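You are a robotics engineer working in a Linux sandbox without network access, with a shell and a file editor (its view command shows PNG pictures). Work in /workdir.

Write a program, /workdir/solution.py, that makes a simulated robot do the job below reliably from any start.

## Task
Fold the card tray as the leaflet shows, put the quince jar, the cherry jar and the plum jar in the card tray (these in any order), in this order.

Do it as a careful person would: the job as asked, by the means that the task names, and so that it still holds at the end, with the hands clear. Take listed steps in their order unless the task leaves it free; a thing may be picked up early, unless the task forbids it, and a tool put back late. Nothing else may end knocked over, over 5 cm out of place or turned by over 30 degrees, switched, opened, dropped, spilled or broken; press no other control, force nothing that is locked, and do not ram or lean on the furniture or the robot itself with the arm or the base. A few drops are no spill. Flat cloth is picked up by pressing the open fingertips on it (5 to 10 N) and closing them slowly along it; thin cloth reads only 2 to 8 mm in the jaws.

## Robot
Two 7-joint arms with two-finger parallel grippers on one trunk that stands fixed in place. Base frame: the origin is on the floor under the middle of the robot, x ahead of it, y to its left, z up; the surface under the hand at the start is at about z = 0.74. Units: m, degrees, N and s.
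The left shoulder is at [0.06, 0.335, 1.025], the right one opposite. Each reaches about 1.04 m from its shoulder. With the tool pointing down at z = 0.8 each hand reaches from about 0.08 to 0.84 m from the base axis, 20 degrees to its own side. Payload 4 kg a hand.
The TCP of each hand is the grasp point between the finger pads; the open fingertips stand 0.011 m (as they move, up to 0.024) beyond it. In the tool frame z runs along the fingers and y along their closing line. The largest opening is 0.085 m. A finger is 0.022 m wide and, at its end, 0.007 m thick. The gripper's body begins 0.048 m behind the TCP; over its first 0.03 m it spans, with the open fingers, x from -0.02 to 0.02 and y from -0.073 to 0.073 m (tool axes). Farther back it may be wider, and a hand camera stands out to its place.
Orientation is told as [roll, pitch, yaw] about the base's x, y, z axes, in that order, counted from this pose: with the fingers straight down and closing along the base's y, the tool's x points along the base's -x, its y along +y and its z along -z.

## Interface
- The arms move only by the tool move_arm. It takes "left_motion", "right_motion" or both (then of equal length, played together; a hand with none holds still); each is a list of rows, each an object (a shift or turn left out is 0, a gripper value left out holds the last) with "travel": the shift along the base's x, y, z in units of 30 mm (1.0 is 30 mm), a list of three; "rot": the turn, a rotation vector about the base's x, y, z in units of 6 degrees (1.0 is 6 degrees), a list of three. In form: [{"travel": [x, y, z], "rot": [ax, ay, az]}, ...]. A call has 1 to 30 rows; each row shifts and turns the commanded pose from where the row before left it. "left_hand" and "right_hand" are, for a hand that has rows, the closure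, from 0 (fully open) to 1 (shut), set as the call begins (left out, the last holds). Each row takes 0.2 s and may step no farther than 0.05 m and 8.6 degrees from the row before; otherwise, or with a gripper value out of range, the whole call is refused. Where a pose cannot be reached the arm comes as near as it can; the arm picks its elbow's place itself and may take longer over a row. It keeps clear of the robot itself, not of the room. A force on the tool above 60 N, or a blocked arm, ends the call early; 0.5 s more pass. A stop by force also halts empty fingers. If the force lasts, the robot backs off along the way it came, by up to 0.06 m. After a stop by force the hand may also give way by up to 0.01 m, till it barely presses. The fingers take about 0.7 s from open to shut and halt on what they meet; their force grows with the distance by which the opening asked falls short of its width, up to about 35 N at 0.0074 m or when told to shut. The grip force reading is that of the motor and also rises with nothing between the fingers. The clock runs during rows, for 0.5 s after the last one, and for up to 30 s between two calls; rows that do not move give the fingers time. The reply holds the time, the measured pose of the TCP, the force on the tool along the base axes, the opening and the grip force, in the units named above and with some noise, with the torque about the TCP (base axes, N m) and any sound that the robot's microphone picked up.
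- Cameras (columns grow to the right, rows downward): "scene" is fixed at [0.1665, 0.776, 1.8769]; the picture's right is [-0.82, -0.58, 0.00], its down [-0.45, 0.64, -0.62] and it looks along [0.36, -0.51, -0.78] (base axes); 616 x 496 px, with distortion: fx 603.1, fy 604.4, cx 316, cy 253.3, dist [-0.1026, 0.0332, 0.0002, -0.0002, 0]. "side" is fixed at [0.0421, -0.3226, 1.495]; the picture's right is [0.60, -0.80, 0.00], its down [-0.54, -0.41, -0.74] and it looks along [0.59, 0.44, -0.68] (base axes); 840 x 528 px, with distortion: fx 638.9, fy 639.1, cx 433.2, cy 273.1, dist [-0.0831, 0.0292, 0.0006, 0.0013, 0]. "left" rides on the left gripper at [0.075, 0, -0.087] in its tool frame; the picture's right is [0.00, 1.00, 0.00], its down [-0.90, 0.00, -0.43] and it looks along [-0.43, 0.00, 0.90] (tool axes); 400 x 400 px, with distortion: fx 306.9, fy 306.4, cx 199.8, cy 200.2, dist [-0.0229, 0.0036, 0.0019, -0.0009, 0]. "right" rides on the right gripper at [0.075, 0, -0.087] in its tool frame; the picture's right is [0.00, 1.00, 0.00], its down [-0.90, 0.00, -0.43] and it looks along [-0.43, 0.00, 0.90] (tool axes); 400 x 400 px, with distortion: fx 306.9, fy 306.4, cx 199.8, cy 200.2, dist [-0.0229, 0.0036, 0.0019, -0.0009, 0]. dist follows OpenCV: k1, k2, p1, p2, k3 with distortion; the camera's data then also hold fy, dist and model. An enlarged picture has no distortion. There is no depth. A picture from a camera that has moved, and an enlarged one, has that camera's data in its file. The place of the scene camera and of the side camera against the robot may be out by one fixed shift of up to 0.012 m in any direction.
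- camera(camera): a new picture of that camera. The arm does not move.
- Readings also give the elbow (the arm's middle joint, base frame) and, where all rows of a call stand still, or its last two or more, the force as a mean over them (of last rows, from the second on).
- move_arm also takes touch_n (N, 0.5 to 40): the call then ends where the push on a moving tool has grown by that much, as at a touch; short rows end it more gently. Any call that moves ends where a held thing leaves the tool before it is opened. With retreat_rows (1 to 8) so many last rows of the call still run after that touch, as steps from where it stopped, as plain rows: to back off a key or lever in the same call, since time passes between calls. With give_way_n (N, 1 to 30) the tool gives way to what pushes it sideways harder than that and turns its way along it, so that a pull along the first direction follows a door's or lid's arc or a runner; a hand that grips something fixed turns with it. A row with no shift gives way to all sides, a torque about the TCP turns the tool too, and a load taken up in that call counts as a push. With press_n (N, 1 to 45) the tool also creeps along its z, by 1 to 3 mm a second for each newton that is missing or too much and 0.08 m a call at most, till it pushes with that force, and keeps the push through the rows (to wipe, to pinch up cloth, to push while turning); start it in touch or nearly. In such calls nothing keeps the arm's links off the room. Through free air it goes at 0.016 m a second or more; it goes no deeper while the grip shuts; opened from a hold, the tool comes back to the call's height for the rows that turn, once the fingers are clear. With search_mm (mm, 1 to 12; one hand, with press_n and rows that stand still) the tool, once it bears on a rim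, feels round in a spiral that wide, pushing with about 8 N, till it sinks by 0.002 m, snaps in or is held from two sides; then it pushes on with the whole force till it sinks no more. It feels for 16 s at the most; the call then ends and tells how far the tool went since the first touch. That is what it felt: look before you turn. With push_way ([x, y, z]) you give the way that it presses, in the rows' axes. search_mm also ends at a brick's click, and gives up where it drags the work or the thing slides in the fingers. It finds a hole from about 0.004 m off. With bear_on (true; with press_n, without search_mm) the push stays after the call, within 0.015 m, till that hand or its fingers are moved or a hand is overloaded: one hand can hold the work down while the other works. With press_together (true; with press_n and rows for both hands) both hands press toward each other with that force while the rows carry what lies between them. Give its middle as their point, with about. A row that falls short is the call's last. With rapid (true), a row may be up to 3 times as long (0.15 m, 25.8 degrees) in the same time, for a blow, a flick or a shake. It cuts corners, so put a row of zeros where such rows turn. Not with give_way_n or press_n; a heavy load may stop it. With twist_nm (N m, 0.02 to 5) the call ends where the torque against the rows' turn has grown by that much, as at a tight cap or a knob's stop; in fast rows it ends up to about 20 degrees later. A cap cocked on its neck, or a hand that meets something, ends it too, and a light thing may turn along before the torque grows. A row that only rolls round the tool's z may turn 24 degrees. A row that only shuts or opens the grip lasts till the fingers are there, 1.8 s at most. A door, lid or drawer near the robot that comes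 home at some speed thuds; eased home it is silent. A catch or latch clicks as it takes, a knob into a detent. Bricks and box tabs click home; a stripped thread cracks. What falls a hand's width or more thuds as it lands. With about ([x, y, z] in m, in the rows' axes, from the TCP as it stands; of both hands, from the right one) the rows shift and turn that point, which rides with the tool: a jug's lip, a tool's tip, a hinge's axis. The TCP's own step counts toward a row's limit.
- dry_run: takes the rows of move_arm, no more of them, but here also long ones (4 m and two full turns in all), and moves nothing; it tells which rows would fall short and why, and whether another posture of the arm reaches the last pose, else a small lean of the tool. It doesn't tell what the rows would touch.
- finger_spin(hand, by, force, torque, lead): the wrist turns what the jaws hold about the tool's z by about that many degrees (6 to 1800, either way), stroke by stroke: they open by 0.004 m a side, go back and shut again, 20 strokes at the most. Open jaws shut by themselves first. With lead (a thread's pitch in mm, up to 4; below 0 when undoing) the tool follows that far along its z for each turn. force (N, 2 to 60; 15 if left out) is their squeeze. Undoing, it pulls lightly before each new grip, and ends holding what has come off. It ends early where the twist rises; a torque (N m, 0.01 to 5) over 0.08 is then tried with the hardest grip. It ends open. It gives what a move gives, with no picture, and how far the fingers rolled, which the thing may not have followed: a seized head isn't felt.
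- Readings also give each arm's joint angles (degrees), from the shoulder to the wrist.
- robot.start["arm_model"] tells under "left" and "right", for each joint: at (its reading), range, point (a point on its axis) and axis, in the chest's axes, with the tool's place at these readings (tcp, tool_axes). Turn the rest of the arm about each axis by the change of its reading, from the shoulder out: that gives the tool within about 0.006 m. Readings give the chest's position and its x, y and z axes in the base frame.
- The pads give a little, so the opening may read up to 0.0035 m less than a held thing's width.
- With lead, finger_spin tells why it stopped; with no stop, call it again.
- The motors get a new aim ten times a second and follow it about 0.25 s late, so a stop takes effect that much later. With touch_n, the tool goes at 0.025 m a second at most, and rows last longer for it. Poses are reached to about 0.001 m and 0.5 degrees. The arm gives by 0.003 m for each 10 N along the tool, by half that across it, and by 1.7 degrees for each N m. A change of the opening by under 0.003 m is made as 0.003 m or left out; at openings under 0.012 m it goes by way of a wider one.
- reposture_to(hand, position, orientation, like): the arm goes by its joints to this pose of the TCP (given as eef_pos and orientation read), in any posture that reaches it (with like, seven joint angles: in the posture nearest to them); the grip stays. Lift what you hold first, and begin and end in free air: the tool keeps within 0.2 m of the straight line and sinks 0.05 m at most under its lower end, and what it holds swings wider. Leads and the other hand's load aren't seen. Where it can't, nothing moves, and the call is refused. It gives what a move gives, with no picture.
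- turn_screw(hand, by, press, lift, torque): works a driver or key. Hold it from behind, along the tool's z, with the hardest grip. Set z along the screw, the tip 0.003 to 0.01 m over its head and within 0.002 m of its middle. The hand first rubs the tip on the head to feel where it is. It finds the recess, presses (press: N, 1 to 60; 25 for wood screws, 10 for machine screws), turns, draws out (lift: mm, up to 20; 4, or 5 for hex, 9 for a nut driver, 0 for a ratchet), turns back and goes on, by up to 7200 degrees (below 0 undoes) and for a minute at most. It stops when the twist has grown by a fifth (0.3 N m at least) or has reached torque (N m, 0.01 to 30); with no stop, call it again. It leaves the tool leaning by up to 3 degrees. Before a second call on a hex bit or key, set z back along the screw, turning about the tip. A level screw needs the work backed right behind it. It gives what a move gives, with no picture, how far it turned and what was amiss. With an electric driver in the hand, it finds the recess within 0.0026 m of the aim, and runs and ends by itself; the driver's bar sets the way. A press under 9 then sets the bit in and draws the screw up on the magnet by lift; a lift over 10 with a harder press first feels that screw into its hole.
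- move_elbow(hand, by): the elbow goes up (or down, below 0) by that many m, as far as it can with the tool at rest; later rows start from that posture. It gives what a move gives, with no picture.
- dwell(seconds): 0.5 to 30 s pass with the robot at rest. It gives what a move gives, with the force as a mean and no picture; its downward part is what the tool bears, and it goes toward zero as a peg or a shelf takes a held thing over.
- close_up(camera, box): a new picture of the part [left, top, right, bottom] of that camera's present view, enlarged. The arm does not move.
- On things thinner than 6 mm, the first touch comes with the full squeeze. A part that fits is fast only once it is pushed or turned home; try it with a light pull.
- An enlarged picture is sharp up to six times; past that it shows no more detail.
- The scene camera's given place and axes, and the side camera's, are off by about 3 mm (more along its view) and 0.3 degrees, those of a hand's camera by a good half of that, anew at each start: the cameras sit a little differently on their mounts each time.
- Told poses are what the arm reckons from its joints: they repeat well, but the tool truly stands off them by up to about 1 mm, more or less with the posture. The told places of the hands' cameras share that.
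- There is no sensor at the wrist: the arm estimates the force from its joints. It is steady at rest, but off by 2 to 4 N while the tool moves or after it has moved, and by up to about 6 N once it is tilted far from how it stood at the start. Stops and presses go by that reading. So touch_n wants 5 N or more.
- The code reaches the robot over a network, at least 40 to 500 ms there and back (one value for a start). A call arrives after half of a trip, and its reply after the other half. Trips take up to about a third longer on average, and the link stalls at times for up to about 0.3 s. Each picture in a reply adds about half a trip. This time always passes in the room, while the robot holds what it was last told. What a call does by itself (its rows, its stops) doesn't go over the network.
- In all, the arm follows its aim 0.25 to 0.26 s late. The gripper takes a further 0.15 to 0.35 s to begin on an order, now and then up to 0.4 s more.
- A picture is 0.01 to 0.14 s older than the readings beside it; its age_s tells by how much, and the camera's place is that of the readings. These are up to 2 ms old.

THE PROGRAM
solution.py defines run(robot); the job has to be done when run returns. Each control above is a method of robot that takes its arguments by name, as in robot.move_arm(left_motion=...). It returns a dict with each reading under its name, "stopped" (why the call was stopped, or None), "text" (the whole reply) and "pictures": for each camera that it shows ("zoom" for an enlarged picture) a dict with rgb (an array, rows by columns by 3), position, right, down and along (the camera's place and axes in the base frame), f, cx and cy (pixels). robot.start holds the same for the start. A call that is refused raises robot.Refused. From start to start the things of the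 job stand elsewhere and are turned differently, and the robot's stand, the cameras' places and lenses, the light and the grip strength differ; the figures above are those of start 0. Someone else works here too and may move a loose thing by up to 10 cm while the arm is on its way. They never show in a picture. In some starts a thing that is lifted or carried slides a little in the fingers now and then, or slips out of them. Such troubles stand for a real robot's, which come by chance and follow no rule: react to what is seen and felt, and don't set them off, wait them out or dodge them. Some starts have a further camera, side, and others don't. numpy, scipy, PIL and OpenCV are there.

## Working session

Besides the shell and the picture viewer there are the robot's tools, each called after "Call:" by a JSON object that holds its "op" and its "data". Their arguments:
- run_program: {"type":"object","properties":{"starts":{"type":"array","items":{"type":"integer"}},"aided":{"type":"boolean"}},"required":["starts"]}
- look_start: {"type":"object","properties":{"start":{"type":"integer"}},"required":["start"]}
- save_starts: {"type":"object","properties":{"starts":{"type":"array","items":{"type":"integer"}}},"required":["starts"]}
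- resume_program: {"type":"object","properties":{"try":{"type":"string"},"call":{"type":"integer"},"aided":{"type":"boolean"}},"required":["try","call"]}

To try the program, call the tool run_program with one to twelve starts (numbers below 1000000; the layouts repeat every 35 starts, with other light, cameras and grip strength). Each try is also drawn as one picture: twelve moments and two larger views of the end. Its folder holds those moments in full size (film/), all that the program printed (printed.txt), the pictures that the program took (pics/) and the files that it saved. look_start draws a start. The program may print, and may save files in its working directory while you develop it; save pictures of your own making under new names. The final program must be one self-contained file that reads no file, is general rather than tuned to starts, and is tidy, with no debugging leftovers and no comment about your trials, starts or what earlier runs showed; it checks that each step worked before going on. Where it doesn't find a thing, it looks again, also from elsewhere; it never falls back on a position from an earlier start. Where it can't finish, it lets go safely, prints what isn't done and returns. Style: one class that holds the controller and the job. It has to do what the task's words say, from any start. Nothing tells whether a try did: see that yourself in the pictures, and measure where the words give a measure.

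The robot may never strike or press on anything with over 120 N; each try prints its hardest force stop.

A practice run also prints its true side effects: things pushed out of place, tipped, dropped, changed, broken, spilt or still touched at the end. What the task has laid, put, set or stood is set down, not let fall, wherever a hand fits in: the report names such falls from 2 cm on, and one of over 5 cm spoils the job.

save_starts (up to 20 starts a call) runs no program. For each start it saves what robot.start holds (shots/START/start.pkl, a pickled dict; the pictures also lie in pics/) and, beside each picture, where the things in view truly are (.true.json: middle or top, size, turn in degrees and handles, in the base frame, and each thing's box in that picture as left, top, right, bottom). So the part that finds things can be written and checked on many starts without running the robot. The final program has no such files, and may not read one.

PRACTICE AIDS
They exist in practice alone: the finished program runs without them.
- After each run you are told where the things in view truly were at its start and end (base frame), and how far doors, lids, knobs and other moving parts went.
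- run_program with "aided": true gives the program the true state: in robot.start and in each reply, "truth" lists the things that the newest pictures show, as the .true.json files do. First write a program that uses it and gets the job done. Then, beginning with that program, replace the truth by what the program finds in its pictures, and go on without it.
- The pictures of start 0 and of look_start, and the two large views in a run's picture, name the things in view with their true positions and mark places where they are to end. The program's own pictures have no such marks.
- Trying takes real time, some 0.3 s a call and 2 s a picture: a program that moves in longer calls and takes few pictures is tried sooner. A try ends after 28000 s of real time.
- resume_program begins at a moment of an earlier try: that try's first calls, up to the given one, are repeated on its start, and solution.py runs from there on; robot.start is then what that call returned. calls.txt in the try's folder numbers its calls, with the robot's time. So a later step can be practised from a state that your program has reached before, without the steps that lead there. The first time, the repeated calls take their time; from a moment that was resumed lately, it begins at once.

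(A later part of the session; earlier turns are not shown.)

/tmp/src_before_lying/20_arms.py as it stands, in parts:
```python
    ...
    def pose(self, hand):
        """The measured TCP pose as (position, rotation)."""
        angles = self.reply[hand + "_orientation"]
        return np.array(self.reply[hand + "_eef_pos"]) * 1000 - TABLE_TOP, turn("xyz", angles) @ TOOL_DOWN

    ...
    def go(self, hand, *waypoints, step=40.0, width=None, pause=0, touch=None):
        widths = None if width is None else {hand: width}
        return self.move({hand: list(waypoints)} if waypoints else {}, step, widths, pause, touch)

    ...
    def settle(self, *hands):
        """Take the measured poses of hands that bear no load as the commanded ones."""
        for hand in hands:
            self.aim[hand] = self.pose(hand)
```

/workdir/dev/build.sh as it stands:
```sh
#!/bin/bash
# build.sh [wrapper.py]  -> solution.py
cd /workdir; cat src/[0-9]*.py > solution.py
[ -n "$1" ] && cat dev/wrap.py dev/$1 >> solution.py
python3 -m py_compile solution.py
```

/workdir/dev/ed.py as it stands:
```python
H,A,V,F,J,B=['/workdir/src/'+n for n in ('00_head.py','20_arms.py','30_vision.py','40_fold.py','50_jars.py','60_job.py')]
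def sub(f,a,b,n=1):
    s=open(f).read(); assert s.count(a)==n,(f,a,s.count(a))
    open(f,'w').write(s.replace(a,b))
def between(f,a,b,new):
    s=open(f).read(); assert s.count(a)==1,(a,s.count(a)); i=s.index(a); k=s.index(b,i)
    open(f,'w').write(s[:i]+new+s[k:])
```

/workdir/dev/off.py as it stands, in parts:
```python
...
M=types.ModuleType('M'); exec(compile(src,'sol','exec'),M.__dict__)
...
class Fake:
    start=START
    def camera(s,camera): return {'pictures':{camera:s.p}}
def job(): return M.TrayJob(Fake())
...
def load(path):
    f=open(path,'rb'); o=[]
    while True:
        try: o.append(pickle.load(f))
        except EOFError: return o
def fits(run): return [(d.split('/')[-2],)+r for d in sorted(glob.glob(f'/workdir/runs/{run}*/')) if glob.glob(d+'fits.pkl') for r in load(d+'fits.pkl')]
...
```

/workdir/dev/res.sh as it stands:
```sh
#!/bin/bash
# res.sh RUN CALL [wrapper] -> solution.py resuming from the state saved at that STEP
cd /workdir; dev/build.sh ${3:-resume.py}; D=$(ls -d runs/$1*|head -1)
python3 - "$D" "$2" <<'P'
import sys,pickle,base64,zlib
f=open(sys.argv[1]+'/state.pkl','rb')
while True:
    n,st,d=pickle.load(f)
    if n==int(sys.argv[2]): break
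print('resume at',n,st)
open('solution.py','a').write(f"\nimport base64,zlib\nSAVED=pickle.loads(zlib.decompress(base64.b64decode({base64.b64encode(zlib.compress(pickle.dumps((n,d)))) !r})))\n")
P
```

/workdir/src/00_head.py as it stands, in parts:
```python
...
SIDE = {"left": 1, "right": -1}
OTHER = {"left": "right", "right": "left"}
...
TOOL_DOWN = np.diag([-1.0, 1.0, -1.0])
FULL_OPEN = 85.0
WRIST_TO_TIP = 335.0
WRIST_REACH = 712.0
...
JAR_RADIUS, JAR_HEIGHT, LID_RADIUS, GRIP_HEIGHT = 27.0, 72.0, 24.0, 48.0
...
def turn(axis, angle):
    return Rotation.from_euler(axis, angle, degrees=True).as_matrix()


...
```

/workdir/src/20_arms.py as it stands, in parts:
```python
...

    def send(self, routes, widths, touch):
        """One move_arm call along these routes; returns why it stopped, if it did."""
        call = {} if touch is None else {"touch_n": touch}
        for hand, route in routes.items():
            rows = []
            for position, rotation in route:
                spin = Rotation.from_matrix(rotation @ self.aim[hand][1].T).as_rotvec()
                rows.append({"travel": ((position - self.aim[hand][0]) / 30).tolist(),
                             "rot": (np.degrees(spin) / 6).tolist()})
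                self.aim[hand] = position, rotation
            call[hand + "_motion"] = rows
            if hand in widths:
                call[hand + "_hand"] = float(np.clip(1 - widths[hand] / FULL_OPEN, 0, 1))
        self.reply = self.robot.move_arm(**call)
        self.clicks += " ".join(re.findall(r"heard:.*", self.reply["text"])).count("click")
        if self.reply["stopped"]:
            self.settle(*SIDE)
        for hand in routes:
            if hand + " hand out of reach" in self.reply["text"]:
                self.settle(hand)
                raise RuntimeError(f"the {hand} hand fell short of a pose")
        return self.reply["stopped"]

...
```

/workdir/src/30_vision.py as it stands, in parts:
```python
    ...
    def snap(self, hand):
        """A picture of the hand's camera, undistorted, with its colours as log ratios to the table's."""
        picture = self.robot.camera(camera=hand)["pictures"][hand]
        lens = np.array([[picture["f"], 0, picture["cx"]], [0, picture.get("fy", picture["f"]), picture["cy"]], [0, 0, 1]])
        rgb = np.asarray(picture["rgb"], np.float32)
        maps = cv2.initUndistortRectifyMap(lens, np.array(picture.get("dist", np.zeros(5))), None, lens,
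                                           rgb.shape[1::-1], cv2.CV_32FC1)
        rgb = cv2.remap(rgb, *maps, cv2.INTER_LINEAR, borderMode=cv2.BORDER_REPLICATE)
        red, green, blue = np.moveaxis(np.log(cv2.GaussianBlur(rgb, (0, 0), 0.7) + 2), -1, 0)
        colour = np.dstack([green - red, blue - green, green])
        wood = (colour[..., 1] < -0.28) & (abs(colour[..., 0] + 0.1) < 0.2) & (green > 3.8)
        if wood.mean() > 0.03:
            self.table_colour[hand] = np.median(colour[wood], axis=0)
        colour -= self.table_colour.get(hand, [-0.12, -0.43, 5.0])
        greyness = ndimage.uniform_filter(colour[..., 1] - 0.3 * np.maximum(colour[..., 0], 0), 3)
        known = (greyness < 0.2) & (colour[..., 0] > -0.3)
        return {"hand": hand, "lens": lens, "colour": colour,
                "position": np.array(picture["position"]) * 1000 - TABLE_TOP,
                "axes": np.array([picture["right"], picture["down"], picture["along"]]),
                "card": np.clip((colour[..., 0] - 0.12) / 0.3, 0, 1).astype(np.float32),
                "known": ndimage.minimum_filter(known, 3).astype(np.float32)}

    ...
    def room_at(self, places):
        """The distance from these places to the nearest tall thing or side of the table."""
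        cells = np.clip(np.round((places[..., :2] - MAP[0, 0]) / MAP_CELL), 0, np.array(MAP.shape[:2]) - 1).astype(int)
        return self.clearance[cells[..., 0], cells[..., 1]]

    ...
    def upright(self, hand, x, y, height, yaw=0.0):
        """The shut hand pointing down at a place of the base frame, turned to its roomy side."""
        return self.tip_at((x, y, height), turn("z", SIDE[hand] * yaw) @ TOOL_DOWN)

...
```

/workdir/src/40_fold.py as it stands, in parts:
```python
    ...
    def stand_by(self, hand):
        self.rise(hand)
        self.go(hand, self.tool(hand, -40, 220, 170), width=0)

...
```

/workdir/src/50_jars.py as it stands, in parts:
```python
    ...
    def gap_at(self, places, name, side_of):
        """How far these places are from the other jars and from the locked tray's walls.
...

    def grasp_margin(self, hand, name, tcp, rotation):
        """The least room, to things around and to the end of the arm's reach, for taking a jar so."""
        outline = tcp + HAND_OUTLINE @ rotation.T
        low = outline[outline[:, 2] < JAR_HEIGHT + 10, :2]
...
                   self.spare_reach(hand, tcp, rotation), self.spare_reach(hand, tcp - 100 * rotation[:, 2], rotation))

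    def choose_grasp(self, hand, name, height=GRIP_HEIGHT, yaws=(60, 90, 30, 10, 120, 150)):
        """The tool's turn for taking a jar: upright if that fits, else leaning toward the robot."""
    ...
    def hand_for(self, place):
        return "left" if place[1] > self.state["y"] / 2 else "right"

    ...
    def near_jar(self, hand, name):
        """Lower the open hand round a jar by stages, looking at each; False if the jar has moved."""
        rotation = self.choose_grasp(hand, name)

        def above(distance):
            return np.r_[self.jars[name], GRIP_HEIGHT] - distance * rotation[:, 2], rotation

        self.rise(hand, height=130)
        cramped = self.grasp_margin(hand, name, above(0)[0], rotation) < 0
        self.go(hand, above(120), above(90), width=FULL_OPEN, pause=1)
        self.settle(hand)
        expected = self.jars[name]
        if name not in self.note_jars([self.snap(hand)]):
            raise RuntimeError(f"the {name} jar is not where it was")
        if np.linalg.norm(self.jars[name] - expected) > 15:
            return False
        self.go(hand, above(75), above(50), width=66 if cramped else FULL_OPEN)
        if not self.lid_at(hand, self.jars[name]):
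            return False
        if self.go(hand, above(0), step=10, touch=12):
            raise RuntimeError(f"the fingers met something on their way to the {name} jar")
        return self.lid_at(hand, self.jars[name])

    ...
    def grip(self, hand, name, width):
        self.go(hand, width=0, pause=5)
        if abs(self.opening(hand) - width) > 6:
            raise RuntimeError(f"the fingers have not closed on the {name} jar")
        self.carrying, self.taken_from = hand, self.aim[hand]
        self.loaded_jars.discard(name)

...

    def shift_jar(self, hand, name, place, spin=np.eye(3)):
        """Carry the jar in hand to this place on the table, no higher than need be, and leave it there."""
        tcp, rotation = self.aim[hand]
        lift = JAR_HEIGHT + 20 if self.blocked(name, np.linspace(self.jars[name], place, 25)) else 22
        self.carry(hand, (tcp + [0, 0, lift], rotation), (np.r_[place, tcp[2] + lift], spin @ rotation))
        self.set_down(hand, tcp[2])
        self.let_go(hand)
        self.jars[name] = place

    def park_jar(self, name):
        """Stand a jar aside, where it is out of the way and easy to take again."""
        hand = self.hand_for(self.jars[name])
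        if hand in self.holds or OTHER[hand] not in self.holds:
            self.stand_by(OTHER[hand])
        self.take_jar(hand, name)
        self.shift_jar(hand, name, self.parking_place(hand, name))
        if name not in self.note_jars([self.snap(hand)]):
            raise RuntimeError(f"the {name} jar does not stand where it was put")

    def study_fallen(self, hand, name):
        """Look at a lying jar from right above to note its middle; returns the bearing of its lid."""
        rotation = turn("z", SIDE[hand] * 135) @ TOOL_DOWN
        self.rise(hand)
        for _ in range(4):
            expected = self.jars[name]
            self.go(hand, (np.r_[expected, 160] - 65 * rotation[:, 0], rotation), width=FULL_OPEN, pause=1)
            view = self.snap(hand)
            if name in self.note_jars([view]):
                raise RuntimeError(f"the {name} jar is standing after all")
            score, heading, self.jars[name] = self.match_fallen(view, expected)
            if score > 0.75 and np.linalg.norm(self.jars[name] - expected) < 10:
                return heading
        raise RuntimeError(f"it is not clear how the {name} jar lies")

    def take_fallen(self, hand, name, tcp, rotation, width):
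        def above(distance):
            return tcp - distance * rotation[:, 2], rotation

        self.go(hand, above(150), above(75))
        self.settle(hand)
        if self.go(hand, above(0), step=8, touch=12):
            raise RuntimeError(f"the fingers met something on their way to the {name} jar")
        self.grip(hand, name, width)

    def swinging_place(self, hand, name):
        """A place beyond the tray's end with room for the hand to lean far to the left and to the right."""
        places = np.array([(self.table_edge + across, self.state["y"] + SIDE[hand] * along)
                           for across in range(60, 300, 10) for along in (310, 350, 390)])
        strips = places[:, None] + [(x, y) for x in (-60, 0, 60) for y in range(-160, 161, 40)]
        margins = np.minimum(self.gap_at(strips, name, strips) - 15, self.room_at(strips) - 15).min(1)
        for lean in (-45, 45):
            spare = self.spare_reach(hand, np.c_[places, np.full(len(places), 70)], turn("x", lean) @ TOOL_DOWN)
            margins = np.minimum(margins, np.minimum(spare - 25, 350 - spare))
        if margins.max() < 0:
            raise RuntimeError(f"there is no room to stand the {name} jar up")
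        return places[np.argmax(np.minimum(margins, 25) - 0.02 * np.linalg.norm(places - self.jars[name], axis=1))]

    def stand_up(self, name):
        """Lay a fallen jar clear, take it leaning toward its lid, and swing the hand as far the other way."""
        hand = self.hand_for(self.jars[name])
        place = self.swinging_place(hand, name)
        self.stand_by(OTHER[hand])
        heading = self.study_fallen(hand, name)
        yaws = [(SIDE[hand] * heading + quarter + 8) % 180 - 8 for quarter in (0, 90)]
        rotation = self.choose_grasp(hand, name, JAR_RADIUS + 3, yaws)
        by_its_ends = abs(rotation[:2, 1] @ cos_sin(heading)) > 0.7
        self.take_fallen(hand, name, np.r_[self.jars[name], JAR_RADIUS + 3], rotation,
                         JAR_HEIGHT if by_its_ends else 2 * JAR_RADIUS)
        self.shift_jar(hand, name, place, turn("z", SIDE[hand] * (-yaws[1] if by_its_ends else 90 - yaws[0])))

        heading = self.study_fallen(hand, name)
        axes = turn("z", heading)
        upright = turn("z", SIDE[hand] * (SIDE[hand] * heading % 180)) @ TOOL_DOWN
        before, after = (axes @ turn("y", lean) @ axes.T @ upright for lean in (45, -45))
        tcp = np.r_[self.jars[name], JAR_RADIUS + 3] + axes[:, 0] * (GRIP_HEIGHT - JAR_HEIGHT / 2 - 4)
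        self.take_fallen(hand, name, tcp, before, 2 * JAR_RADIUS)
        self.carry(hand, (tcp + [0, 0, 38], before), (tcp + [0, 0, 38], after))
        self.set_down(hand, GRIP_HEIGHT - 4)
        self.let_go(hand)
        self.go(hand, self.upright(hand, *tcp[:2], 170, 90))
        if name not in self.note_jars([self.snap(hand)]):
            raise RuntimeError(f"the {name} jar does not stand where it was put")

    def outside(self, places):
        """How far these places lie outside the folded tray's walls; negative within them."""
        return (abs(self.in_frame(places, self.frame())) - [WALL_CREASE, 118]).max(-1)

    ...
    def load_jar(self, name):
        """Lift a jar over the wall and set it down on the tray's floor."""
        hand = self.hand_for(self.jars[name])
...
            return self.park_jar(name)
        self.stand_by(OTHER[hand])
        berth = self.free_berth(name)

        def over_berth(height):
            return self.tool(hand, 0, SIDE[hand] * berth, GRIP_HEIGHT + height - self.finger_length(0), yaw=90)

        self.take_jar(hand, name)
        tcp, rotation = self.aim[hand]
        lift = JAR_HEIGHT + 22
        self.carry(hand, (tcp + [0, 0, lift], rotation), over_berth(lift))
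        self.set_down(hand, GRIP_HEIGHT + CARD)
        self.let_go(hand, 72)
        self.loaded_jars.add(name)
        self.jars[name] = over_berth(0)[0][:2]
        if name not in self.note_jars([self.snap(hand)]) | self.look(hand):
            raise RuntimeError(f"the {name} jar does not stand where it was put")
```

Call:
{"op": "resume_program", "data": {"try": "055_start3", "call": 319, "aided": true}}

```text
start 3: the program ran to its end; ended at 1160 s after 279 calls; force stops 0; side effects: harvest quince was dropped, not set down; harvest cherry was dropped, not set down; quince jar was let fall 9 cm into its place; cherry jar was let fall 10 cm into its place; picture: runs/061_start3/film.png
truly, at the start (base frame, m): card tray middle [0.646, -0.155, 0.741], turned -78.0 degrees; quince jar middle [0.518, 0.135, 0.776], turned -6.0 degrees; card tray inside top [0.65, -0.154, 0.743], turned -78.0 degrees; cherry jar middle [0.581, -0.517, 0.776], turned -112.0 degrees; plum jar middle [0.737, -0.451, 0.776], turned 128.0 degrees; card tray right front ear middle [0.583, -0.321, 0.741], turned to 0.0 degrees (shut 90.0, open 0.0); card tray right inner wall middle [0.693, -0.374, 0.741], turned to 0.0 degrees (shut 90.0, open 0.0); card tray right wall top middle [0.686, -0.34, 0.741], turned to 0.0 degrees (shut 90.0, open 0.0); card tray right outer wall middle [0.678, -0.306, 0.741], turned to 0.0 degrees (shut 90.0, open 0.0); card tray left front ear middle [0.521, -0.028, 0.741], turned to 0.0 degrees (shut 90.0, open 0.0); card tray left inner wall middle [0.6, 0.065, 0.741], turned to 0.0 degrees (shut 90.0, open 0.0); card tray left wall top middle [0.607, 0.031, 0.741], turned to 0.0 degrees (shut 90.0, open 0.0); card tray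 left outer wall middle [0.614, -0.003, 0.741], turned to 0.0 degrees (shut 90.0, open 0.0); card tray right back ear middle [0.772, -0.281, 0.741], turned to 0.0 degrees (shut 90.0, open 0.0); card tray front wall middle [0.55, -0.175, 0.741], turned to 0.0 degrees (shut 90.0, open 0.0); card tray left back ear middle [0.71, 0.012, 0.741], turned to 0.0 degrees (shut 90.0, open 0.0)
truly, at the end (base frame, m): card tray middle [0.566, 0.069, 0.741], turned -91.0 degrees; card tray inside top [0.57, 0.069, 0.743], turned -91.0 degrees; cherry jar middle [0.581, 0.005, 0.77], turned -91.0 degrees; plum jar middle [0.567, 0.139, 0.779], turned 130.0 degrees; card tray right wall top middle [0.564, -0.051, 0.804], turned to 94.7 degrees (shut 90.0, open 0.0); card tray left wall top middle [0.567, 0.189, 0.804], turned to 94.3 degrees (shut 90.0, open 0.0); card tray right front ear middle [0.527, -0.051, 0.772], turned to 89.6 degrees (shut 90.0, open 0.0); card tray right outer wall middle [0.564, -0.055, 0.773], turned to 89.6 degrees (shut 90.0, open 0.0); card tray right inner wall middle [0.564, -0.048, 0.773], turned to 84.6 degrees (shut 90.0, open 0.0); card tray left inner wall middle [0.567, 0.185, 0.773], turned to 85.0 degrees (shut 90.0, open 0.0); card tray front wall middle [0.499, 0.07, 0.773], turned to 89.4 degrees (shut 90.0, open 0.0); card tray back wall middle [0.633, 0.068, 0.773], turned to 89.1 degrees (shut 90.0, open 0.0)
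truly, parts that move: card tray right front ear turns from 90 (shut) to 0 (open) degrees: 0 at the start, 0 to 89.6 on the way, 89.6 at the end; card tray right inner wall turns from 90 (shut) to 0 (open) degrees: 0 at the start, 0 to 84.8 on the way, 84.6 at the end; card tray right wall top turns from 90 (shut) to 0 (open) degrees: 0 at the start, 0 to 94.7 on the way, 94.7 at the end; card tray right outer wall turns from 90 (shut) to 0 (open) degrees: 0 at the start, 0 to 89.6 on the way, 89.6 at the end; card tray left front ear turns from 90 (shut) to 0 (open) degrees: 0 at the start, 0 to 89.6 on the way, 89.6 at the end; card tray left inner wall turns from 90 (shut) to 0 (open) degrees: 0 at the start, 0 to 85 on the way, 85 at the end; card tray left wall top turns from 90 (shut) to 0 (open) degrees: 0 at the start, 0 to 94.9 on the way, 94.3 at the end; card tray left outer wall turns from 90 (shut) to 0 (open) degrees: 0 at the start, 0 to 89.6 on the way, 89.6 at the end
Could not put the plum jar in the tray practice drop
Could not put the quince jar in the tray practice drop
Could not put the cherry jar in the tray practice drop
Could not stand the cherry jar up the fingers met something on their way to the cherry jar
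Could not stand the cherry jar up the fingers met something on their way to the cherry jar
Could not stand the cherry jar up the fingers met something on their way to the cherry jar
Could not stand the cherry jar up the fingers met something on their way to the cherry jar
Could not stand the cherry jar up the fingers met something on their way to the cherry jar
Could not stand the cherry jar up the fingers met something on their way to the cherry jar
Not done, nor anything after it: stand the cherry jar up
```

```bash
cd /workdir; ./brief 061 'near_jar|load_jar|grip|set_down' 1,48; python3 - <<'P'
import sys; sys.path.insert(0,'dev')
from off import *
import cv2
F=fits('061')
r=F[-1]
ims=[np.asarray(p['rgb']) for h,p in r[2]][:4]
fs=sorted(glob.glob('runs/061_start3/pics/*right.png'))
print(fs[-6:])
cv2.imwrite('view/a.png',np.vstack([np.hstack([cv2.imread(f) for f in fs[-6:-3]]),np.hstack([cv2.imread(f) for f in fs[-3:]])]))
P
```

```text
STEP 319 t=692/0 put the plum jar in the tray edge 451.0 q[663.9 384.5] c[ 582.3 -516.8] p[ 738.2 -450 ]
MOVED 334 plum jar [0.562, 0.078, 0.826] [0.577, 0.06, 0.77] 146.0 -140.0
FAIL 335 put the plum jar in the tray practice drop
STEP 339 t=733/60 look the table over edge 451.0 q[663.9 384.5] c[ 582.3 -516.8] p[ 738.7 -449.2] plum TILT 90
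FIT True mis0.0009 0.4s [566.4  68.9  -0.6] err(1.4,-0.1,0.4)
STEP 352 t=748/80 stand the plum jar up edge 451.0 q[664.4 384.6] c[ 583.6 -518 ] p[596  40.] plum TILT 90
[354] study_fallen L(-17,16,149.8) w85  |-1,0,2 a-0 pz-6t90 
[356] study_fallen L(-35,38,148.6) w85  |-1,0,2 a-0 pz-6t90 
[358] take_fallen L(12,-9,93.7) w85  |-1,0,2 a-0 pz-6t90 
[359] take_fallen L(13,-9,18.6) w85  |-1,0,2 a-0 pz-6t90 
[361] shift_jar L(-38,350,106.0) w72  |-1,0,2 a-0 pz83t90 
[366] study_fallen L(-84,395,147.7) w85  |-1,0,2 a-0 pz-9t90 
[368] take_fallen L(-37,297,74.1) w85  |-1,0,2 a-0 pz-9t90 
[369] take_fallen L(-39,351,21.8) w85  |-1,0,2 a-0 pz-9t90 
[371] stand_up L(-38,328,54.8) w54  |-1,0,2 a-0 pz25t1 
[376] stand_up L(-39,343,182.8) w85  |-1,0,2 a-0 
STEP 377 t=810/165 put the quince jar in the tray edge 451.0 q[664.4 384.6] c[ 583.6 -518 ] p[531.3 407.3]
FAIL 388 put the quince jar in the tray practice drop
STEP 391 t=833/197 look the table over edge 451.0 q[663.4 384 ] c[ 583.6 -518 ] p[531.3 407.3]
FIT True mis0.0005 0.4s [566.3  69.2  -0.4] err(1.3,0.2,0.6)
STEP 404 t=848/217 put the quince jar in the tray edge 451.0 q[587.8  77.5] c[ 583.4 -517.3] p[532.7 408.1]
FIT True mis0.0007 0.2s [566.2  70.2  -0.3] err(1.2,1.2,0.7)
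STEP 422 t=881/263 put the cherry jar in the tray edge 451.0 q[569.2  66.7] c[ 583.4 -517.3] p[530.7 408.1]
MOVED 433 cherry jar [0.617, 0.001, 0.869] [0.581, 0.001, 0.77] -142.0 -91.0
FAIL 434 put the cherry jar in the tray practice drop
STEP 437 t=909/298 look the table over edge 451.0 q[569.2  66.7] c[ 583.4 -517.4] p[530.7 408.1] cherry TILT 90
FIT True mis0.0014 0.4s [566.5  69.   -0.5] err(1.5,0.0,0.5)
STEP 450 t=924/318 stand the cherry jar up edge 451.0 q[571.4  72 ] c[572   0.] p[532.7 408 ] cherry TILT 90
[452] study_fallen R(-38,-116,147.4) w85  |-1,-0,1 a-1 cz-6t90 
[454] study_fallen R(-28,-115,148.1) w85  |-1,-0,1 a-1 cz-6t90 
[456] take_fallen R(19,-69,92.7) w85  |-1,-0,1 a-1 cz-6t90 
[457] take_fallen R(21,-70,59.9) w86  |-1,-0,1 a-1 cz-6t90 row 7 (right hand): touch
FAIL 457 stand the cherry jar up the fingers met something on their way to the cherry jar
STEP 460 t=942/341 look the table over edge 451.0 q[571.4  72 ] c[582  -1.] p[532.7 408 ] cherry TILT 90
FIT True mis0.0014 0.4s [566.5  69.1  -0.3] err(1.5,0.1,0.7)
STEP 473 t=956/361 stand the cherry jar up edge 451.0 q[571.1  72.2] c[574   0.] p[532.7 407.6] cherry TILT 90
[475] study_fallen R(-37,-115,147.1) w85  |-1,-0,1 a-1 cz-6t90 
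[477] take_fallen R(17,-68,92.5) w85  |-1,-0,1 a-1 cz-6t90 
[478] take_fallen R(22,-69,60.1) w86  |-1,-0,1 a-1 cz-6t90 row 7 (right hand): touch
FAIL 478 stand the cherry jar up the fingers met something on their way to the cherry jar
STEP 481 t=975/385 look the table over edge 451.0 q[571.1  72.2] c[582   0.] p[532.7 407.6] cherry TILT 90
FIT True mis0.0015 0.3s [566.2  69.1  -0.4] err(1.2,0.1,0.6)
STEP 494 t=990/407 put the plum jar in the tray edge 451.0 q[567.9  69.4] c[576  -4.] p[532.8 407.8] cherry TILT 90
FIT True mis0.0000 0.2s [566.4  68.9  -0.5] err(1.4,-0.1,0.5)
STEP 512 t=1022/455 stand the cherry jar up edge 451.0 q[569.9  66 ] c[576  -4.] p[567.6 139.3] cherry TILT 90
[514] study_fallen R(-36,-120,148.3) w85  |-1,0,1 a-1 cz-6t90 
[516] take_fallen R(17,-70,93.8) w85  |-1,0,1 a-1 cz-6t90 
[517] take_fallen R(19,-69,55.4) w86  |-1,0,1 a-1 cz-6t90 row 8 (right hand): touch
['runs/061_start3/pics/629_right.png', 'runs/061_start3/pics/632_right.png', 'runs/061_start3/pics/635_right.png', 'runs/061_start3/pics/647_right.png', 'runs/061_start3/pics/650_right.png', 'runs/061_start3/pics/653_right.png']
```

View /workdir/view/a.png

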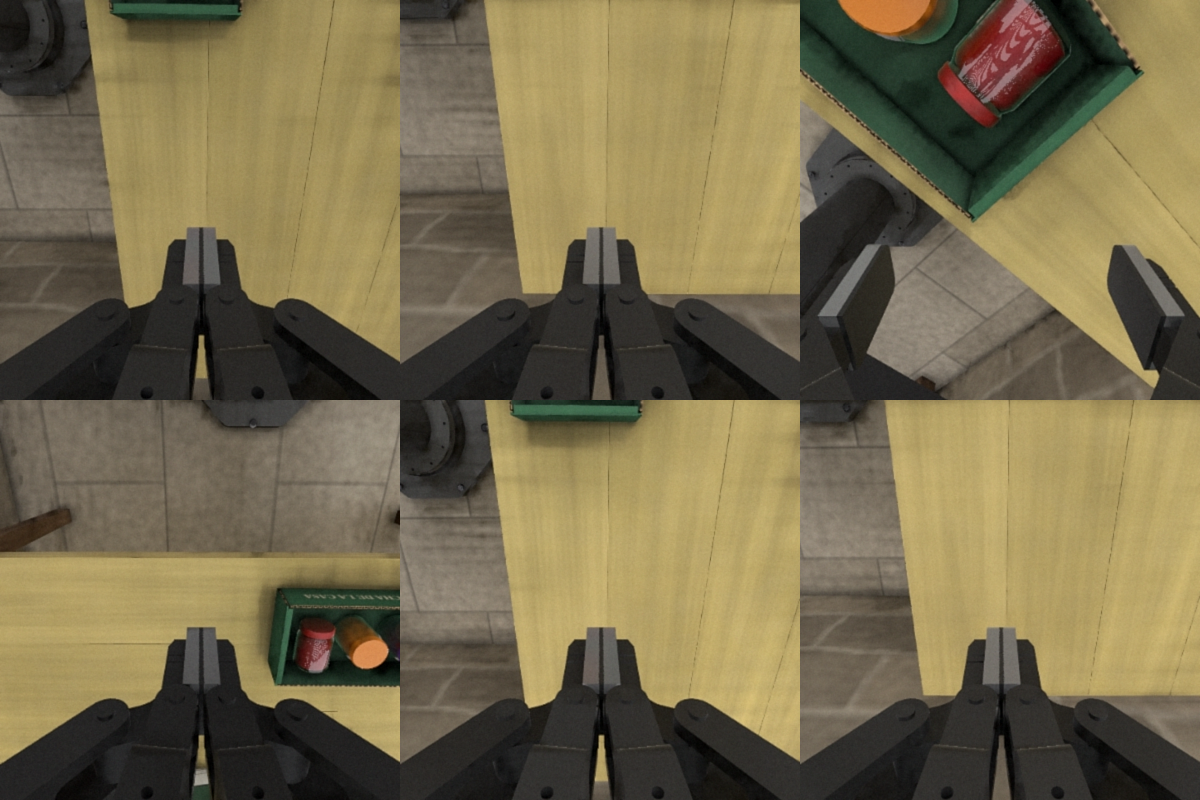

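```bash
cd /workdir; grep -E '^\[(38[5-9]|40[5-9]|41[0-9])\]' runs/061_start3/log.txt | sed -E 's/NW=.*\|/|/' | cut -c1-130; python3 - <<'P'
import sys; sys.path.insert(0,'dev')
from off import *
for n,st,d in load('runs/061_start3/state.pkl')[:10]: print(n,st,[ (k[0],np.array(d['T'][k+' jar']['centre'])*1000) for k in M.JARS])
P
```

```text
[385] grip L(94,316,27.6) F(1,1,-1) w54  |-1,0,2 a-0 
[386] load_jar L(20,8,121.9) F(2,1,-4) w54  |-1,0,2 a-0 qz94t0 
[387] load_jar L(20,8,127.0) F(2,1,-1) w75  |-1,0,1 a-0  heard: thud
[388] load_jar L(20,8,167.6) F(1,2,-1) w75  |-1,0,1 a-0 
[389] attempt L(19,7,169.9) F(1,2,-0) w85  |-1,0,1 a-0 
[405] stand_by R(-39,-220,170.8) F(-1,-2,-0)  |-1,-0,1 a-1 
[406] near_jar L(22,9,125.4) F(1,2,0) w85  |-1,-0,1 a-1 
[408] near_jar L(22,8,86.7) F(2,1,-0) w85  |-1,-0,1 a-1 
[410] near_jar L(21,8,35.7) F(2,2,-0) w85  |-1,-0,1 a-1 
[412] grip L(22,8,27.6) F(2,2,-0) w54  |-1,-0,1 a-1 
[413] load_jar L(0,1,121.3) F(2,2,-3) w54  |-1,-0,2 a-1 qz97t0 
[414] set_down L(0,0,27.8) F(2,1,-3) w54  |-1,-0,2 a-1 row 25 (left hand): touch
[415] let_go L(0,0,32.0) F(2,1,-1) w72  |-1,-0,1 a-1 
[416] let_go L(-0,-0,92.2) F(2,1,-1) w72  |-1,-0,1 a-1 
[417] rise L(-1,-0,158.7) F(2,1,-1) w72  |-1,-0,1 a-1 
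[419] look L(-1,139,220.4) F(2,1,-2)  |-1,-0,1 a-1 
319 put the plum jar in the tray [('q', array([664., 383., 776.])), ('c', array([ 581., -517.,  776.])), ('p', array([ 737., -451.,  776.]))]
339 look the table over [('q', array([664., 383., 776.])), ('c', array([ 581., -517.,  776.])), ('p', array([577.,  60., 770.]))]
352 stand the plum jar up [('q', array([664., 383., 776.])), ('c', array([ 581., -517.,  776.])), ('p', array([577.,  60., 770.]))]
377 put the quince jar in the tray [('q', array([664., 383., 776.])), ('c', array([ 581., -517.,  776.])), ('p', array([531., 408., 776.]))]
391 look the table over [('q', array([587.,  76., 779.])), ('c', array([ 581., -517.,  776.])), ('p', array([531., 408., 776.]))]
404 put the quince jar in the tray [('q', array([587.,  76., 779.])), ('c', array([ 581., -517.,  776.])), ('p', array([531., 408., 776.]))]
422 put the cherry jar in the tray [('q', array([567.,  68., 779.])), ('c', array([ 581., -517.,  776.])), ('p', array([531., 408., 776.]))]
437 look the table over [('q', array([567.,  68., 779.])), ('c', array([581.,   1., 770.])), ('p', array([531., 408., 776.]))]
450 stand the cherry jar up [('q', array([567.,  68., 779.])), ('c', array([581.,   1., 770.])), ('p', array([531., 408., 776.]))]
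460 look the table over [('q', array([567.,  68., 779.])), ('c', array([581.,   1., 770.])), ('p', array([531., 408., 776.]))]
```

```bash
cd /workdir; python3 - <<'P'
import sys; sys.path.insert(0,'dev')
from ed import *
sub(J,'- 65 * rotation[:, 0], rotation)','- 45 * rotation[:, 0], rotation)')
sub(J,'def grasp_margin(self, hand, name, tcp, rotation):','def grasp_margin(self, hand, name, tcp, rotation, width=FULL_OPEN):')
sub(J,'''        return min(self.room_at(outline).min() - 10, self.gap_at(low, name, tcp[:2]).min() - 5,
''','''        return min(self.room_at(outline).min() - 10, self.gap_at(low, name, tcp[:2]).min() - 5 + (FULL_OPEN - width) / 2,
''')
sub(J,'width=66 if cramped else FULL_OPEN','width=NARROW_OPEN if cramped else FULL_OPEN')
sub(H,'FULL_OPEN = 85.0\n','FULL_OPEN, NARROW_OPEN = 85.0, 66.0\n')
between(J,'    def take_fallen','    def swinging_place','''    def take_fallen(self, hand, name, tcp, rotation, size=2 * JAR_RADIUS, width=FULL_OPEN):
        def above(distance):
            return tcp - distance * rotation[:, 2], rotation

        self.go(hand, above(150), above(75), width=width)
        self.settle(hand)
        if self.go(hand, above(0), step=8, touch=15):
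            raise RuntimeError(f"the fingers met something on their way to the {name} jar")
        self.grip(hand, name, size)

    def lay_clear(self, hand, name):
        """Take a lying jar by its sides or its ends, and lay it where it can be swung upright.

        The grasp with more room comes first; if that has failed, the other one.
        """
        place, heading = self.swinging_place(hand, name), self.study_fallen(hand, name)
        grasps = []
        for quarter, size, height, widths in ((0, 2 * JAR_RADIUS, JAR_RADIUS + 4, (FULL_OPEN, NARROW_OPEN)),
                                              (90, JAR_HEIGHT, JAR_RADIUS + 14, (FULL_OPEN,))):
            yaw = (SIDE[hand] * heading + quarter + 8) % 180 - 8
            rotation, choices = self.choose_grasp(hand, name, height, [yaw]), []
            for width in widths:
                for shift in np.linspace(-1, 1, 5) * ((width - size) / 2 - 3):
                    tcp = np.r_[self.jars[name], height] + shift * rotation[:, 1]
                    merit = min(self.grasp_margin(hand, name, tcp, rotation, width), 8) + 0.1 * (width - size - abs(shift))
                    choices.append((merit, (tcp, rotation, size, width), SIDE[hand] * (90 - quarter - yaw)))
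            grasps.append(max(choices, key=lambda choice: choice[0]))
        _, grasp, spin = sorted(grasps, key=lambda choice: -choice[0])[self.tries[name] % 2]
        self.tries[name] += 1
        self.take_fallen(hand, name, *grasp)
        self.shift_jar(hand, name, place, spin)

''')
between(J,'        place = self.swinging_place(hand, name)\n','        heading = self.study_fallen(hand, name)\n        axes','''        self.stand_by(OTHER[hand])
        self.lay_clear(hand, name)
''')
sub(J,'self.take_fallen(hand, name, tcp, before, 2 * JAR_RADIUS)','self.take_fallen(hand, name, tcp, before)')
sub(J,'place, spin=np.eye(3)):','place, spin=0.0):')
sub(J,'spin @ rotation))','turn("z", spin) @ rotation))')
P
grep -n "def stand_up" -A22 src/50_jars.py; dev/res.sh 061_start3 437
```

```text
223:    def stand_up(self, name):
224-        """Lay a fallen jar clear, take it leaning toward its lid, and swing the hand as far the other way."""
225-        hand = self.hand_for(self.jars[name])
226-        self.stand_by(OTHER[hand])
227-        self.lay_clear(hand, name)
228-        heading = self.study_fallen(hand, name)
229-        axes = turn("z", heading)
230-        upright = turn("z", SIDE[hand] * (SIDE[hand] * heading % 180)) @ TOOL_DOWN
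231-        before, after = (axes @ turn("y", lean) @ axes.T @ upright for lean in (45, -45))
232-        tcp = np.r_[self.jars[name], JAR_RADIUS + 3] + axes[:, 0] * (GRIP_HEIGHT - JAR_HEIGHT / 2 - 4)
233-        self.take_fallen(hand, name, tcp, before)
234-        self.carry(hand, (tcp + [0, 0, 38], before), (tcp + [0, 0, 38], after))
235-        self.set_down(hand, GRIP_HEIGHT - 4)
236-        self.let_go(hand)
237-        self.go(hand, self.upright(hand, *tcp[:2], 170, 90))
238-        if name not in self.note_jars([self.snap(hand)]):
239-            raise RuntimeError(f"the {name} jar does not stand where it was put")
240-
241-    def outside(self, places):
242-        """How far these places lie outside the folded tray's walls; negative within them."""
243-        return (abs(self.in_frame(places, self.frame())) - [WALL_CREASE, 118]).max(-1)
244-
245-    def in_tray(self, name):
resume at 437 look the table over
```

Call:
{"op": "resume_program", "data": {"try": "061_start3", "call": 437, "aided": true}}

```text
start 3: the program ran to its end; ended at 1175 s after 166 calls; force stops 0; side effects: harvest quince was dropped, not set down; harvest cherry was dropped, not set down; quince jar was let fall 9 cm into its place; cherry jar was let fall 10 cm into its place; picture: runs/062_start3/film.png
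truly, at the start (base frame, m): card tray middle [0.646, -0.155, 0.741], turned -78.0 degrees; quince jar middle [0.518, 0.135, 0.776], turned -6.0 degrees; card tray inside top [0.65, -0.154, 0.743], turned -78.0 degrees; cherry jar middle [0.581, -0.517, 0.776], turned -112.0 degrees; plum jar middle [0.737, -0.451, 0.776], turned 128.0 degrees; card tray right front ear middle [0.583, -0.321, 0.741], turned to 0.0 degrees (shut 90.0, open 0.0); card tray right inner wall middle [0.693, -0.374, 0.741], turned to 0.0 degrees (shut 90.0, open 0.0); card tray right wall top middle [0.686, -0.34, 0.741], turned to 0.0 degrees (shut 90.0, open 0.0); card tray right outer wall middle [0.678, -0.306, 0.741], turned to 0.0 degrees (shut 90.0, open 0.0); card tray left front ear middle [0.521, -0.028, 0.741], turned to 0.0 degrees (shut 90.0, open 0.0); card tray left inner wall middle [0.6, 0.065, 0.741], turned to 0.0 degrees (shut 90.0, open 0.0); card tray left wall top middle [0.607, 0.031, 0.741], turned to 0.0 degrees (shut 90.0, open 0.0); card tray left outer wall middle [0.614, -0.003, 0.741], turned to 0.0 degrees (shut 90.0, open 0.0); card tray right back ear middle [0.772, -0.281, 0.741], turned to 0.0 degrees (shut 90.0, open 0.0); card tray front wall middle [0.55, -0.175, 0.741], turned to 0.0 degrees (shut 90.0, open 0.0); card tray left back ear middle [0.71, 0.012, 0.741], turned to 0.0 degrees (shut 90.0, open 0.0)
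truly, at the end (base frame, m): card tray middle [0.564, 0.053, 0.741], turned -91.0 degrees; card tray inside top [0.568, 0.053, 0.743], turned -91.0 degrees; cherry jar middle [0.579, -0.009, 0.77], turned -91.0 degrees; plum jar middle [0.567, 0.133, 0.779], turned 124.0 degrees; card tray right wall top middle [0.561, -0.067, 0.804], turned to 94.7 degrees (shut 90.0, open 0.0); card tray left wall top middle [0.567, 0.173, 0.804], turned to 94.3 degrees (shut 90.0, open 0.0); card tray right outer wall middle [0.561, -0.071, 0.773], turned to 89.6 degrees (shut 90.0, open 0.0); card tray left outer wall middle [0.567, 0.176, 0.773], turned to 89.6 degrees (shut 90.0, open 0.0); card tray right inner wall middle [0.561, -0.064, 0.773], turned to 84.7 degrees (shut 90.0, open 0.0); card tray left inner wall middle [0.567, 0.169, 0.773], turned to 85.0 degrees (shut 90.0, open 0.0); card tray front wall middle [0.497, 0.054, 0.773], turned to 89.4 degrees (shut 90.0, open 0.0); card tray back wall middle [0.631, 0.051, 0.773], turned to 89.3 degrees (shut 90.0, open 0.0)
truly, parts that move: card tray right front ear turns from 90 (shut) to 0 (open) degrees: 0 at the start, 0 to 89.6 on the way, 89.6 at the end; card tray right inner wall turns from 90 (shut) to 0 (open) degrees: 0 at the start, 0 to 84.8 on the way, 84.7 at the end; card tray right wall top turns from 90 (shut) to 0 (open) degrees: 0 at the start, 0 to 94.7 on the way, 94.7 at the end; card tray right outer wall turns from 90 (shut) to 0 (open) degrees: 0 at the start, 0 to 89.6 on the way, 89.6 at the end; card tray left front ear turns from 90 (shut) to 0 (open) degrees: 0 at the start, 0 to 89.6 on the way, 89.6 at the end; card tray left inner wall turns from 90 (shut) to 0 (open) degrees: 0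 at the start, 0 to 85 on the way, 85 at the end; card tray left wall top turns from 90 (shut) to 0 (open) degrees: 0 at the start, 0 to 94.9 on the way, 94.3 at the end; card tray left outer wall turns from 90 (shut) to 0 (open) degrees: 0 at the start, 0 to 89.6 on the way, 89.6 at the end
Could not stand the cherry jar up the fingers met something on their way to the cherry jar
Could not stand the cherry jar up the fingers met something on their way to the cherry jar
Could not stand the cherry jar up the fingers met something on their way to the cherry jar
Could not stand the cherry jar up the fingers met something on their way to the cherry jar
Could not stand the cherry jar up the fingers met something on their way to the cherry jar
Could not stand the cherry jar up the fingers met something on their way to the cherry jar
Not done, nor anything after it: stand the cherry jar up
```

```bash
cd /workdir; grep -E 'take_fallen|STEP.*stand' runs/062_start3/log.txt | sed -E 's/NW=.*\|/|/' | cut -c1-130 | head -20; python3 - <<'P'
import json
print([ (x['name'],x.get('size')) for x in json.load(open('shots/1/pics/000_scene.true.json'))['things'][:3]])
P
```

```text
STEP 450 t=923/22 stand the cherry jar up edge 451.0 q[571.2  71.8] c[572   2.] p[532.9 408.6] cherry TILT 90
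[454] take_fallen R(12,-70,103.6) F(-4,0,1) w85  |-2,-0,1 a-0 cz-6t90 
[455] take_fallen R(15,-69,55.3) F(-2,-2,3) w86  |-2,-0,1 a-0 cz-6t90 row 9 (right hand): touch
STEP 471 t=955/68 stand the cherry jar up edge 451.0 q[568.3  69.6] c[572   0.] p[532.9 408 ] cherry TILT 90
[477] take_fallen R(15,-73,87.0) F(-0,-2,0) w67  |-2,-0,1 a-1 cz-6t90 
[478] take_fallen R(15,-71,55.4) F(-1,-1,2) w66  |-2,-0,1 a-1 cz-6t90 row 7 (right hand): touch
STEP 513 t=1024/177 stand the cherry jar up edge 451.0 q[566.9  72.2] c[570  -2.] p[569.6 135.8] cherry TILT 90
[519] take_fallen R(15,-69,88.3) F(-1,1,1) w66  |-2,-0,1 a-1 cz-6t90 
[520] take_fallen R(16,-68,30.1) F(-1,-2,1) w66  |-2,-1,1 a-1 cz-6t90 row 10 (right hand): touch
STEP 537 t=1060/236 stand the cherry jar up edge 451.0 q[566   80.9] c[574 -10.] p[568.9 130.9] cherry TILT 90
[541] take_fallen R(12,-64,104.7) F(-2,1,-1) w85  |-2,-1,1 a-0 cz-6t90 
[542] take_fallen R(16,-64,55.6) F(-1,-1,2) w86  |-2,-1,1 a-0 cz-6t90 row 9 (right hand): touch
STEP 558 t=1093/290 stand the cherry jar up edge 451.0 q[566.1  81.3] c[572  -8.] p[569.2 130.3] cherry TILT 90
[562] take_fallen R(17,-62,89.0) F(-2,-1,0) w67  |-1,-1,1 a-0 cz-6t90 
[563] take_fallen R(16,-63,25.6) F(-0,-1,-0) w67  |-1,-1,1 a-0 cz-6t90 row 10 (right hand): touch
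STEP 580 t=1133/352 stand the cherry jar up edge 451.0 q[561.5  80.3] c[572 -10.] p[568.1 133.8] cherry TILT 90
[584] take_fallen R(14,-62,105.1) F(-2,1,0) w85  |-2,0,1 a-1 cz-6t90 
[585] take_fallen R(17,-62,55.9) F(-2,-2,1) w86  |-2,0,1 a-1 cz-6t90 row 9 (right hand): touch
STEP 601 t=1167/402 stand the cherry jar up edge 451.0 q[564.6  83.8] c[570 -10.] p[568.4 134.3] cherry TILT 90
[('card tray', [0.246, 0.133, 0.003]), ('quince jar', [0.054, 0.054, 0.072]), ('card tray inside', [0.202, 0.106])]
```

```bash
cd /workdir; python3 - <<'P'
import sys; sys.path.insert(0,'dev')
from ed import *
sub(J,'''        if self.go(hand, above(0), step=8, touch=15):
''','''        self.go(hand, above(0), step=8, touch=20)
        if np.linalg.norm(self.pose(hand)[0] - tcp) > 18:
''')
P
dev/res.sh 061_start3 437
```

```text
resume at 437 look the table over
```

Call:
{"op": "resume_program", "data": {"try": "061_start3", "call": 437, "aided": true}}

```text
start 3: the program ran to its end; ended at 1114 s after 121 calls; force stops 0; side effects: harvest quince was dropped, not set down; quince jar was let fall 9 cm into its place; picture: runs/063_start3/film.png
truly, at the start (base frame, m): card tray middle [0.646, -0.155, 0.741], turned -78.0 degrees; quince jar middle [0.518, 0.135, 0.776], turned -6.0 degrees; card tray inside top [0.65, -0.154, 0.743], turned -78.0 degrees; cherry jar middle [0.581, -0.517, 0.776], turned -112.0 degrees; plum jar middle [0.737, -0.451, 0.776], turned 128.0 degrees; card tray right front ear middle [0.583, -0.321, 0.741], turned to 0.0 degrees (shut 90.0, open 0.0); card tray right inner wall middle [0.693, -0.374, 0.741], turned to 0.0 degrees (shut 90.0, open 0.0); card tray right wall top middle [0.686, -0.34, 0.741], turned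 to 0.0 degrees (shut 90.0, open 0.0); card tray right outer wall middle [0.678, -0.306, 0.741], turned to 0.0 degrees (shut 90.0, open 0.0); card tray left front ear middle [0.521, -0.028, 0.741], turned to 0.0 degrees (shut 90.0, open 0.0); card tray left inner wall middle [0.6, 0.065, 0.741], turned to 0.0 degrees (shut 90.0, open 0.0); card tray left wall top middle [0.607, 0.031, 0.741], turned to 0.0 degrees (shut 90.0, open 0.0); card tray left outer wall middle [0.614, -0.003, 0.741], turned to 0.0 degrees (shut 90.0, open 0.0); card tray right back ear middle [0.772, -0.281, 0.741], turned to 0.0 degrees (shut 90.0, open 0.0); card tray front wall middle [0.55, -0.175, 0.741], turned to 0.0 degrees (shut 90.0, open 0.0); card tray left back ear middle [0.71, 0.012, 0.741], turned to 0.0 degrees (shut 90.0, open 0.0)
truly, at the end (base frame, m): card tray middle [0.564, 0.058, 0.741], turned -91.0 degrees; quince jar middle [0.561, 0.074, 0.779], turned 113.0 degrees; cherry jar middle [0.566, -0.011, 0.779], turned 111.0 degrees; plum jar middle [0.568, 0.128, 0.779], turned 131.0 degrees; card tray right wall top middle [0.562, -0.062, 0.804], turned to 94.5 degrees (shut 90.0, open 0.0); card tray left wall top middle [0.567, 0.178, 0.804], turned to 94.3 degrees (shut 90.0, open 0.0); card tray right outer wall middle [0.562, -0.065, 0.773], turned to 89.6 degrees (shut 90.0, open 0.0); card tray left outer wall middle [0.567, 0.182, 0.773], turned to 89.6 degrees (shut 90.0, open 0.0); card tray right inner wall middle [0.562, -0.058, 0.773], turned to 84.8 degrees (shut 90.0, open 0.0); card tray left inner wall middle [0.567, 0.174, 0.773], turned to 85.0 degrees (shut 90.0, open 0.0); card tray front wall middle [0.498, 0.059, 0.773], turned to 89.4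 degrees (shut 90.0, open 0.0); card tray back wall middle [0.631, 0.057, 0.773], turned to 89.2 degrees (shut 90.0, open 0.0)
truly, parts that move: card tray right front ear turns from 90 (shut) to 0 (open) degrees: 0 at the start, 0 to 89.6 on the way, 89.6 at the end; card tray right inner wall turns from 90 (shut) to 0 (open) degrees: 0 at the start, 0 to 84.8 on the way, 84.8 at the end; card tray right wall top turns from 90 (shut) to 0 (open) degrees: 0 at the start, 0 to 94.7 on the way, 94.5 at the end; card tray right outer wall turns from 90 (shut) to 0 (open) degrees: 0 at the start, 0 to 89.6 on the way, 89.6 at the end; card tray left front ear turns from 90 (shut) to 0 (open) degrees: 0 at the start, 0 to 89.6 on the way, 89.6 at the end; card tray left inner wall turns from 90 (shut) to 0 (open) degrees: 0 at the start, 0 to 85 on the way, 85 at the end; card tray left wall top turns from 90 (shut) to 0 (open) degrees: 0 at the start, 0 to 94.3 on the way, 94.3 at the end; card tray left outer wall turns from 90 (shut) to 0 (open) degrees: 0 at the start, 0 to 89.6 on the way, 89.6 at the end
Could not stand the cherry jar up the fingers met something on their way to the cherry jar
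Could not stand the cherry jar up the fingers met something on their way to the cherry jar
```

```bash
cd /workdir; grep -ho 'heard:.*' runs/05[3-5]*/log.txt | sort | uniq -c; python3 - <<'P'
import sys; sys.path.insert(0,'dev')
from ed import *
sub(J,'''        """Lift a jar over the wall and set it down on the tray's floor."""
        hand = self.hand_for(self.jars[name])
        if self.choose_grasp(hand, name)[2, 2] > -0.99:
''','''        """Lift a jar over the wall and set it down on the tray's floor.

        A jar that has fallen into the tray, or that only a leaning hand can take, is first stood aside.
        """
        hand = self.hand_for(self.jars[name])
        if self.outside(self.jars[name]) < 0 or self.choose_grasp(hand, name)[2, 2] > -0.99:
''')
sub(A,'''        self.reply = self.robot.move_arm(**call)
        self.clicks += " ".join(re.findall(r"heard:.*", self.reply["text"])).count("click")
''','''        self.reply = self.listen(self.robot.move_arm(**call))
''')
sub(A,'''    def send(self, routes''','''    def listen(self, reply):
        """Count the clicks of tabs going home that this reply tells of."""
        self.clicks += " ".join(re.findall(r"heard:.*", reply["text"])).count("click")
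        return reply

    def send(self, routes''')
sub(V,'self.robot.camera(camera=hand)["pictures"]','self.listen(self.robot.camera(camera=hand))["pictures"]')
sub('dev/off.py',"return {'pictures':{camera:s.p}}","return {'pictures':{camera:s.p},'text':''}")
P
cat dev/full.py; dev/build.sh full.py
```

```text
     15 heard: click, click
def run(robot):
    DevJob(robot).run()
```

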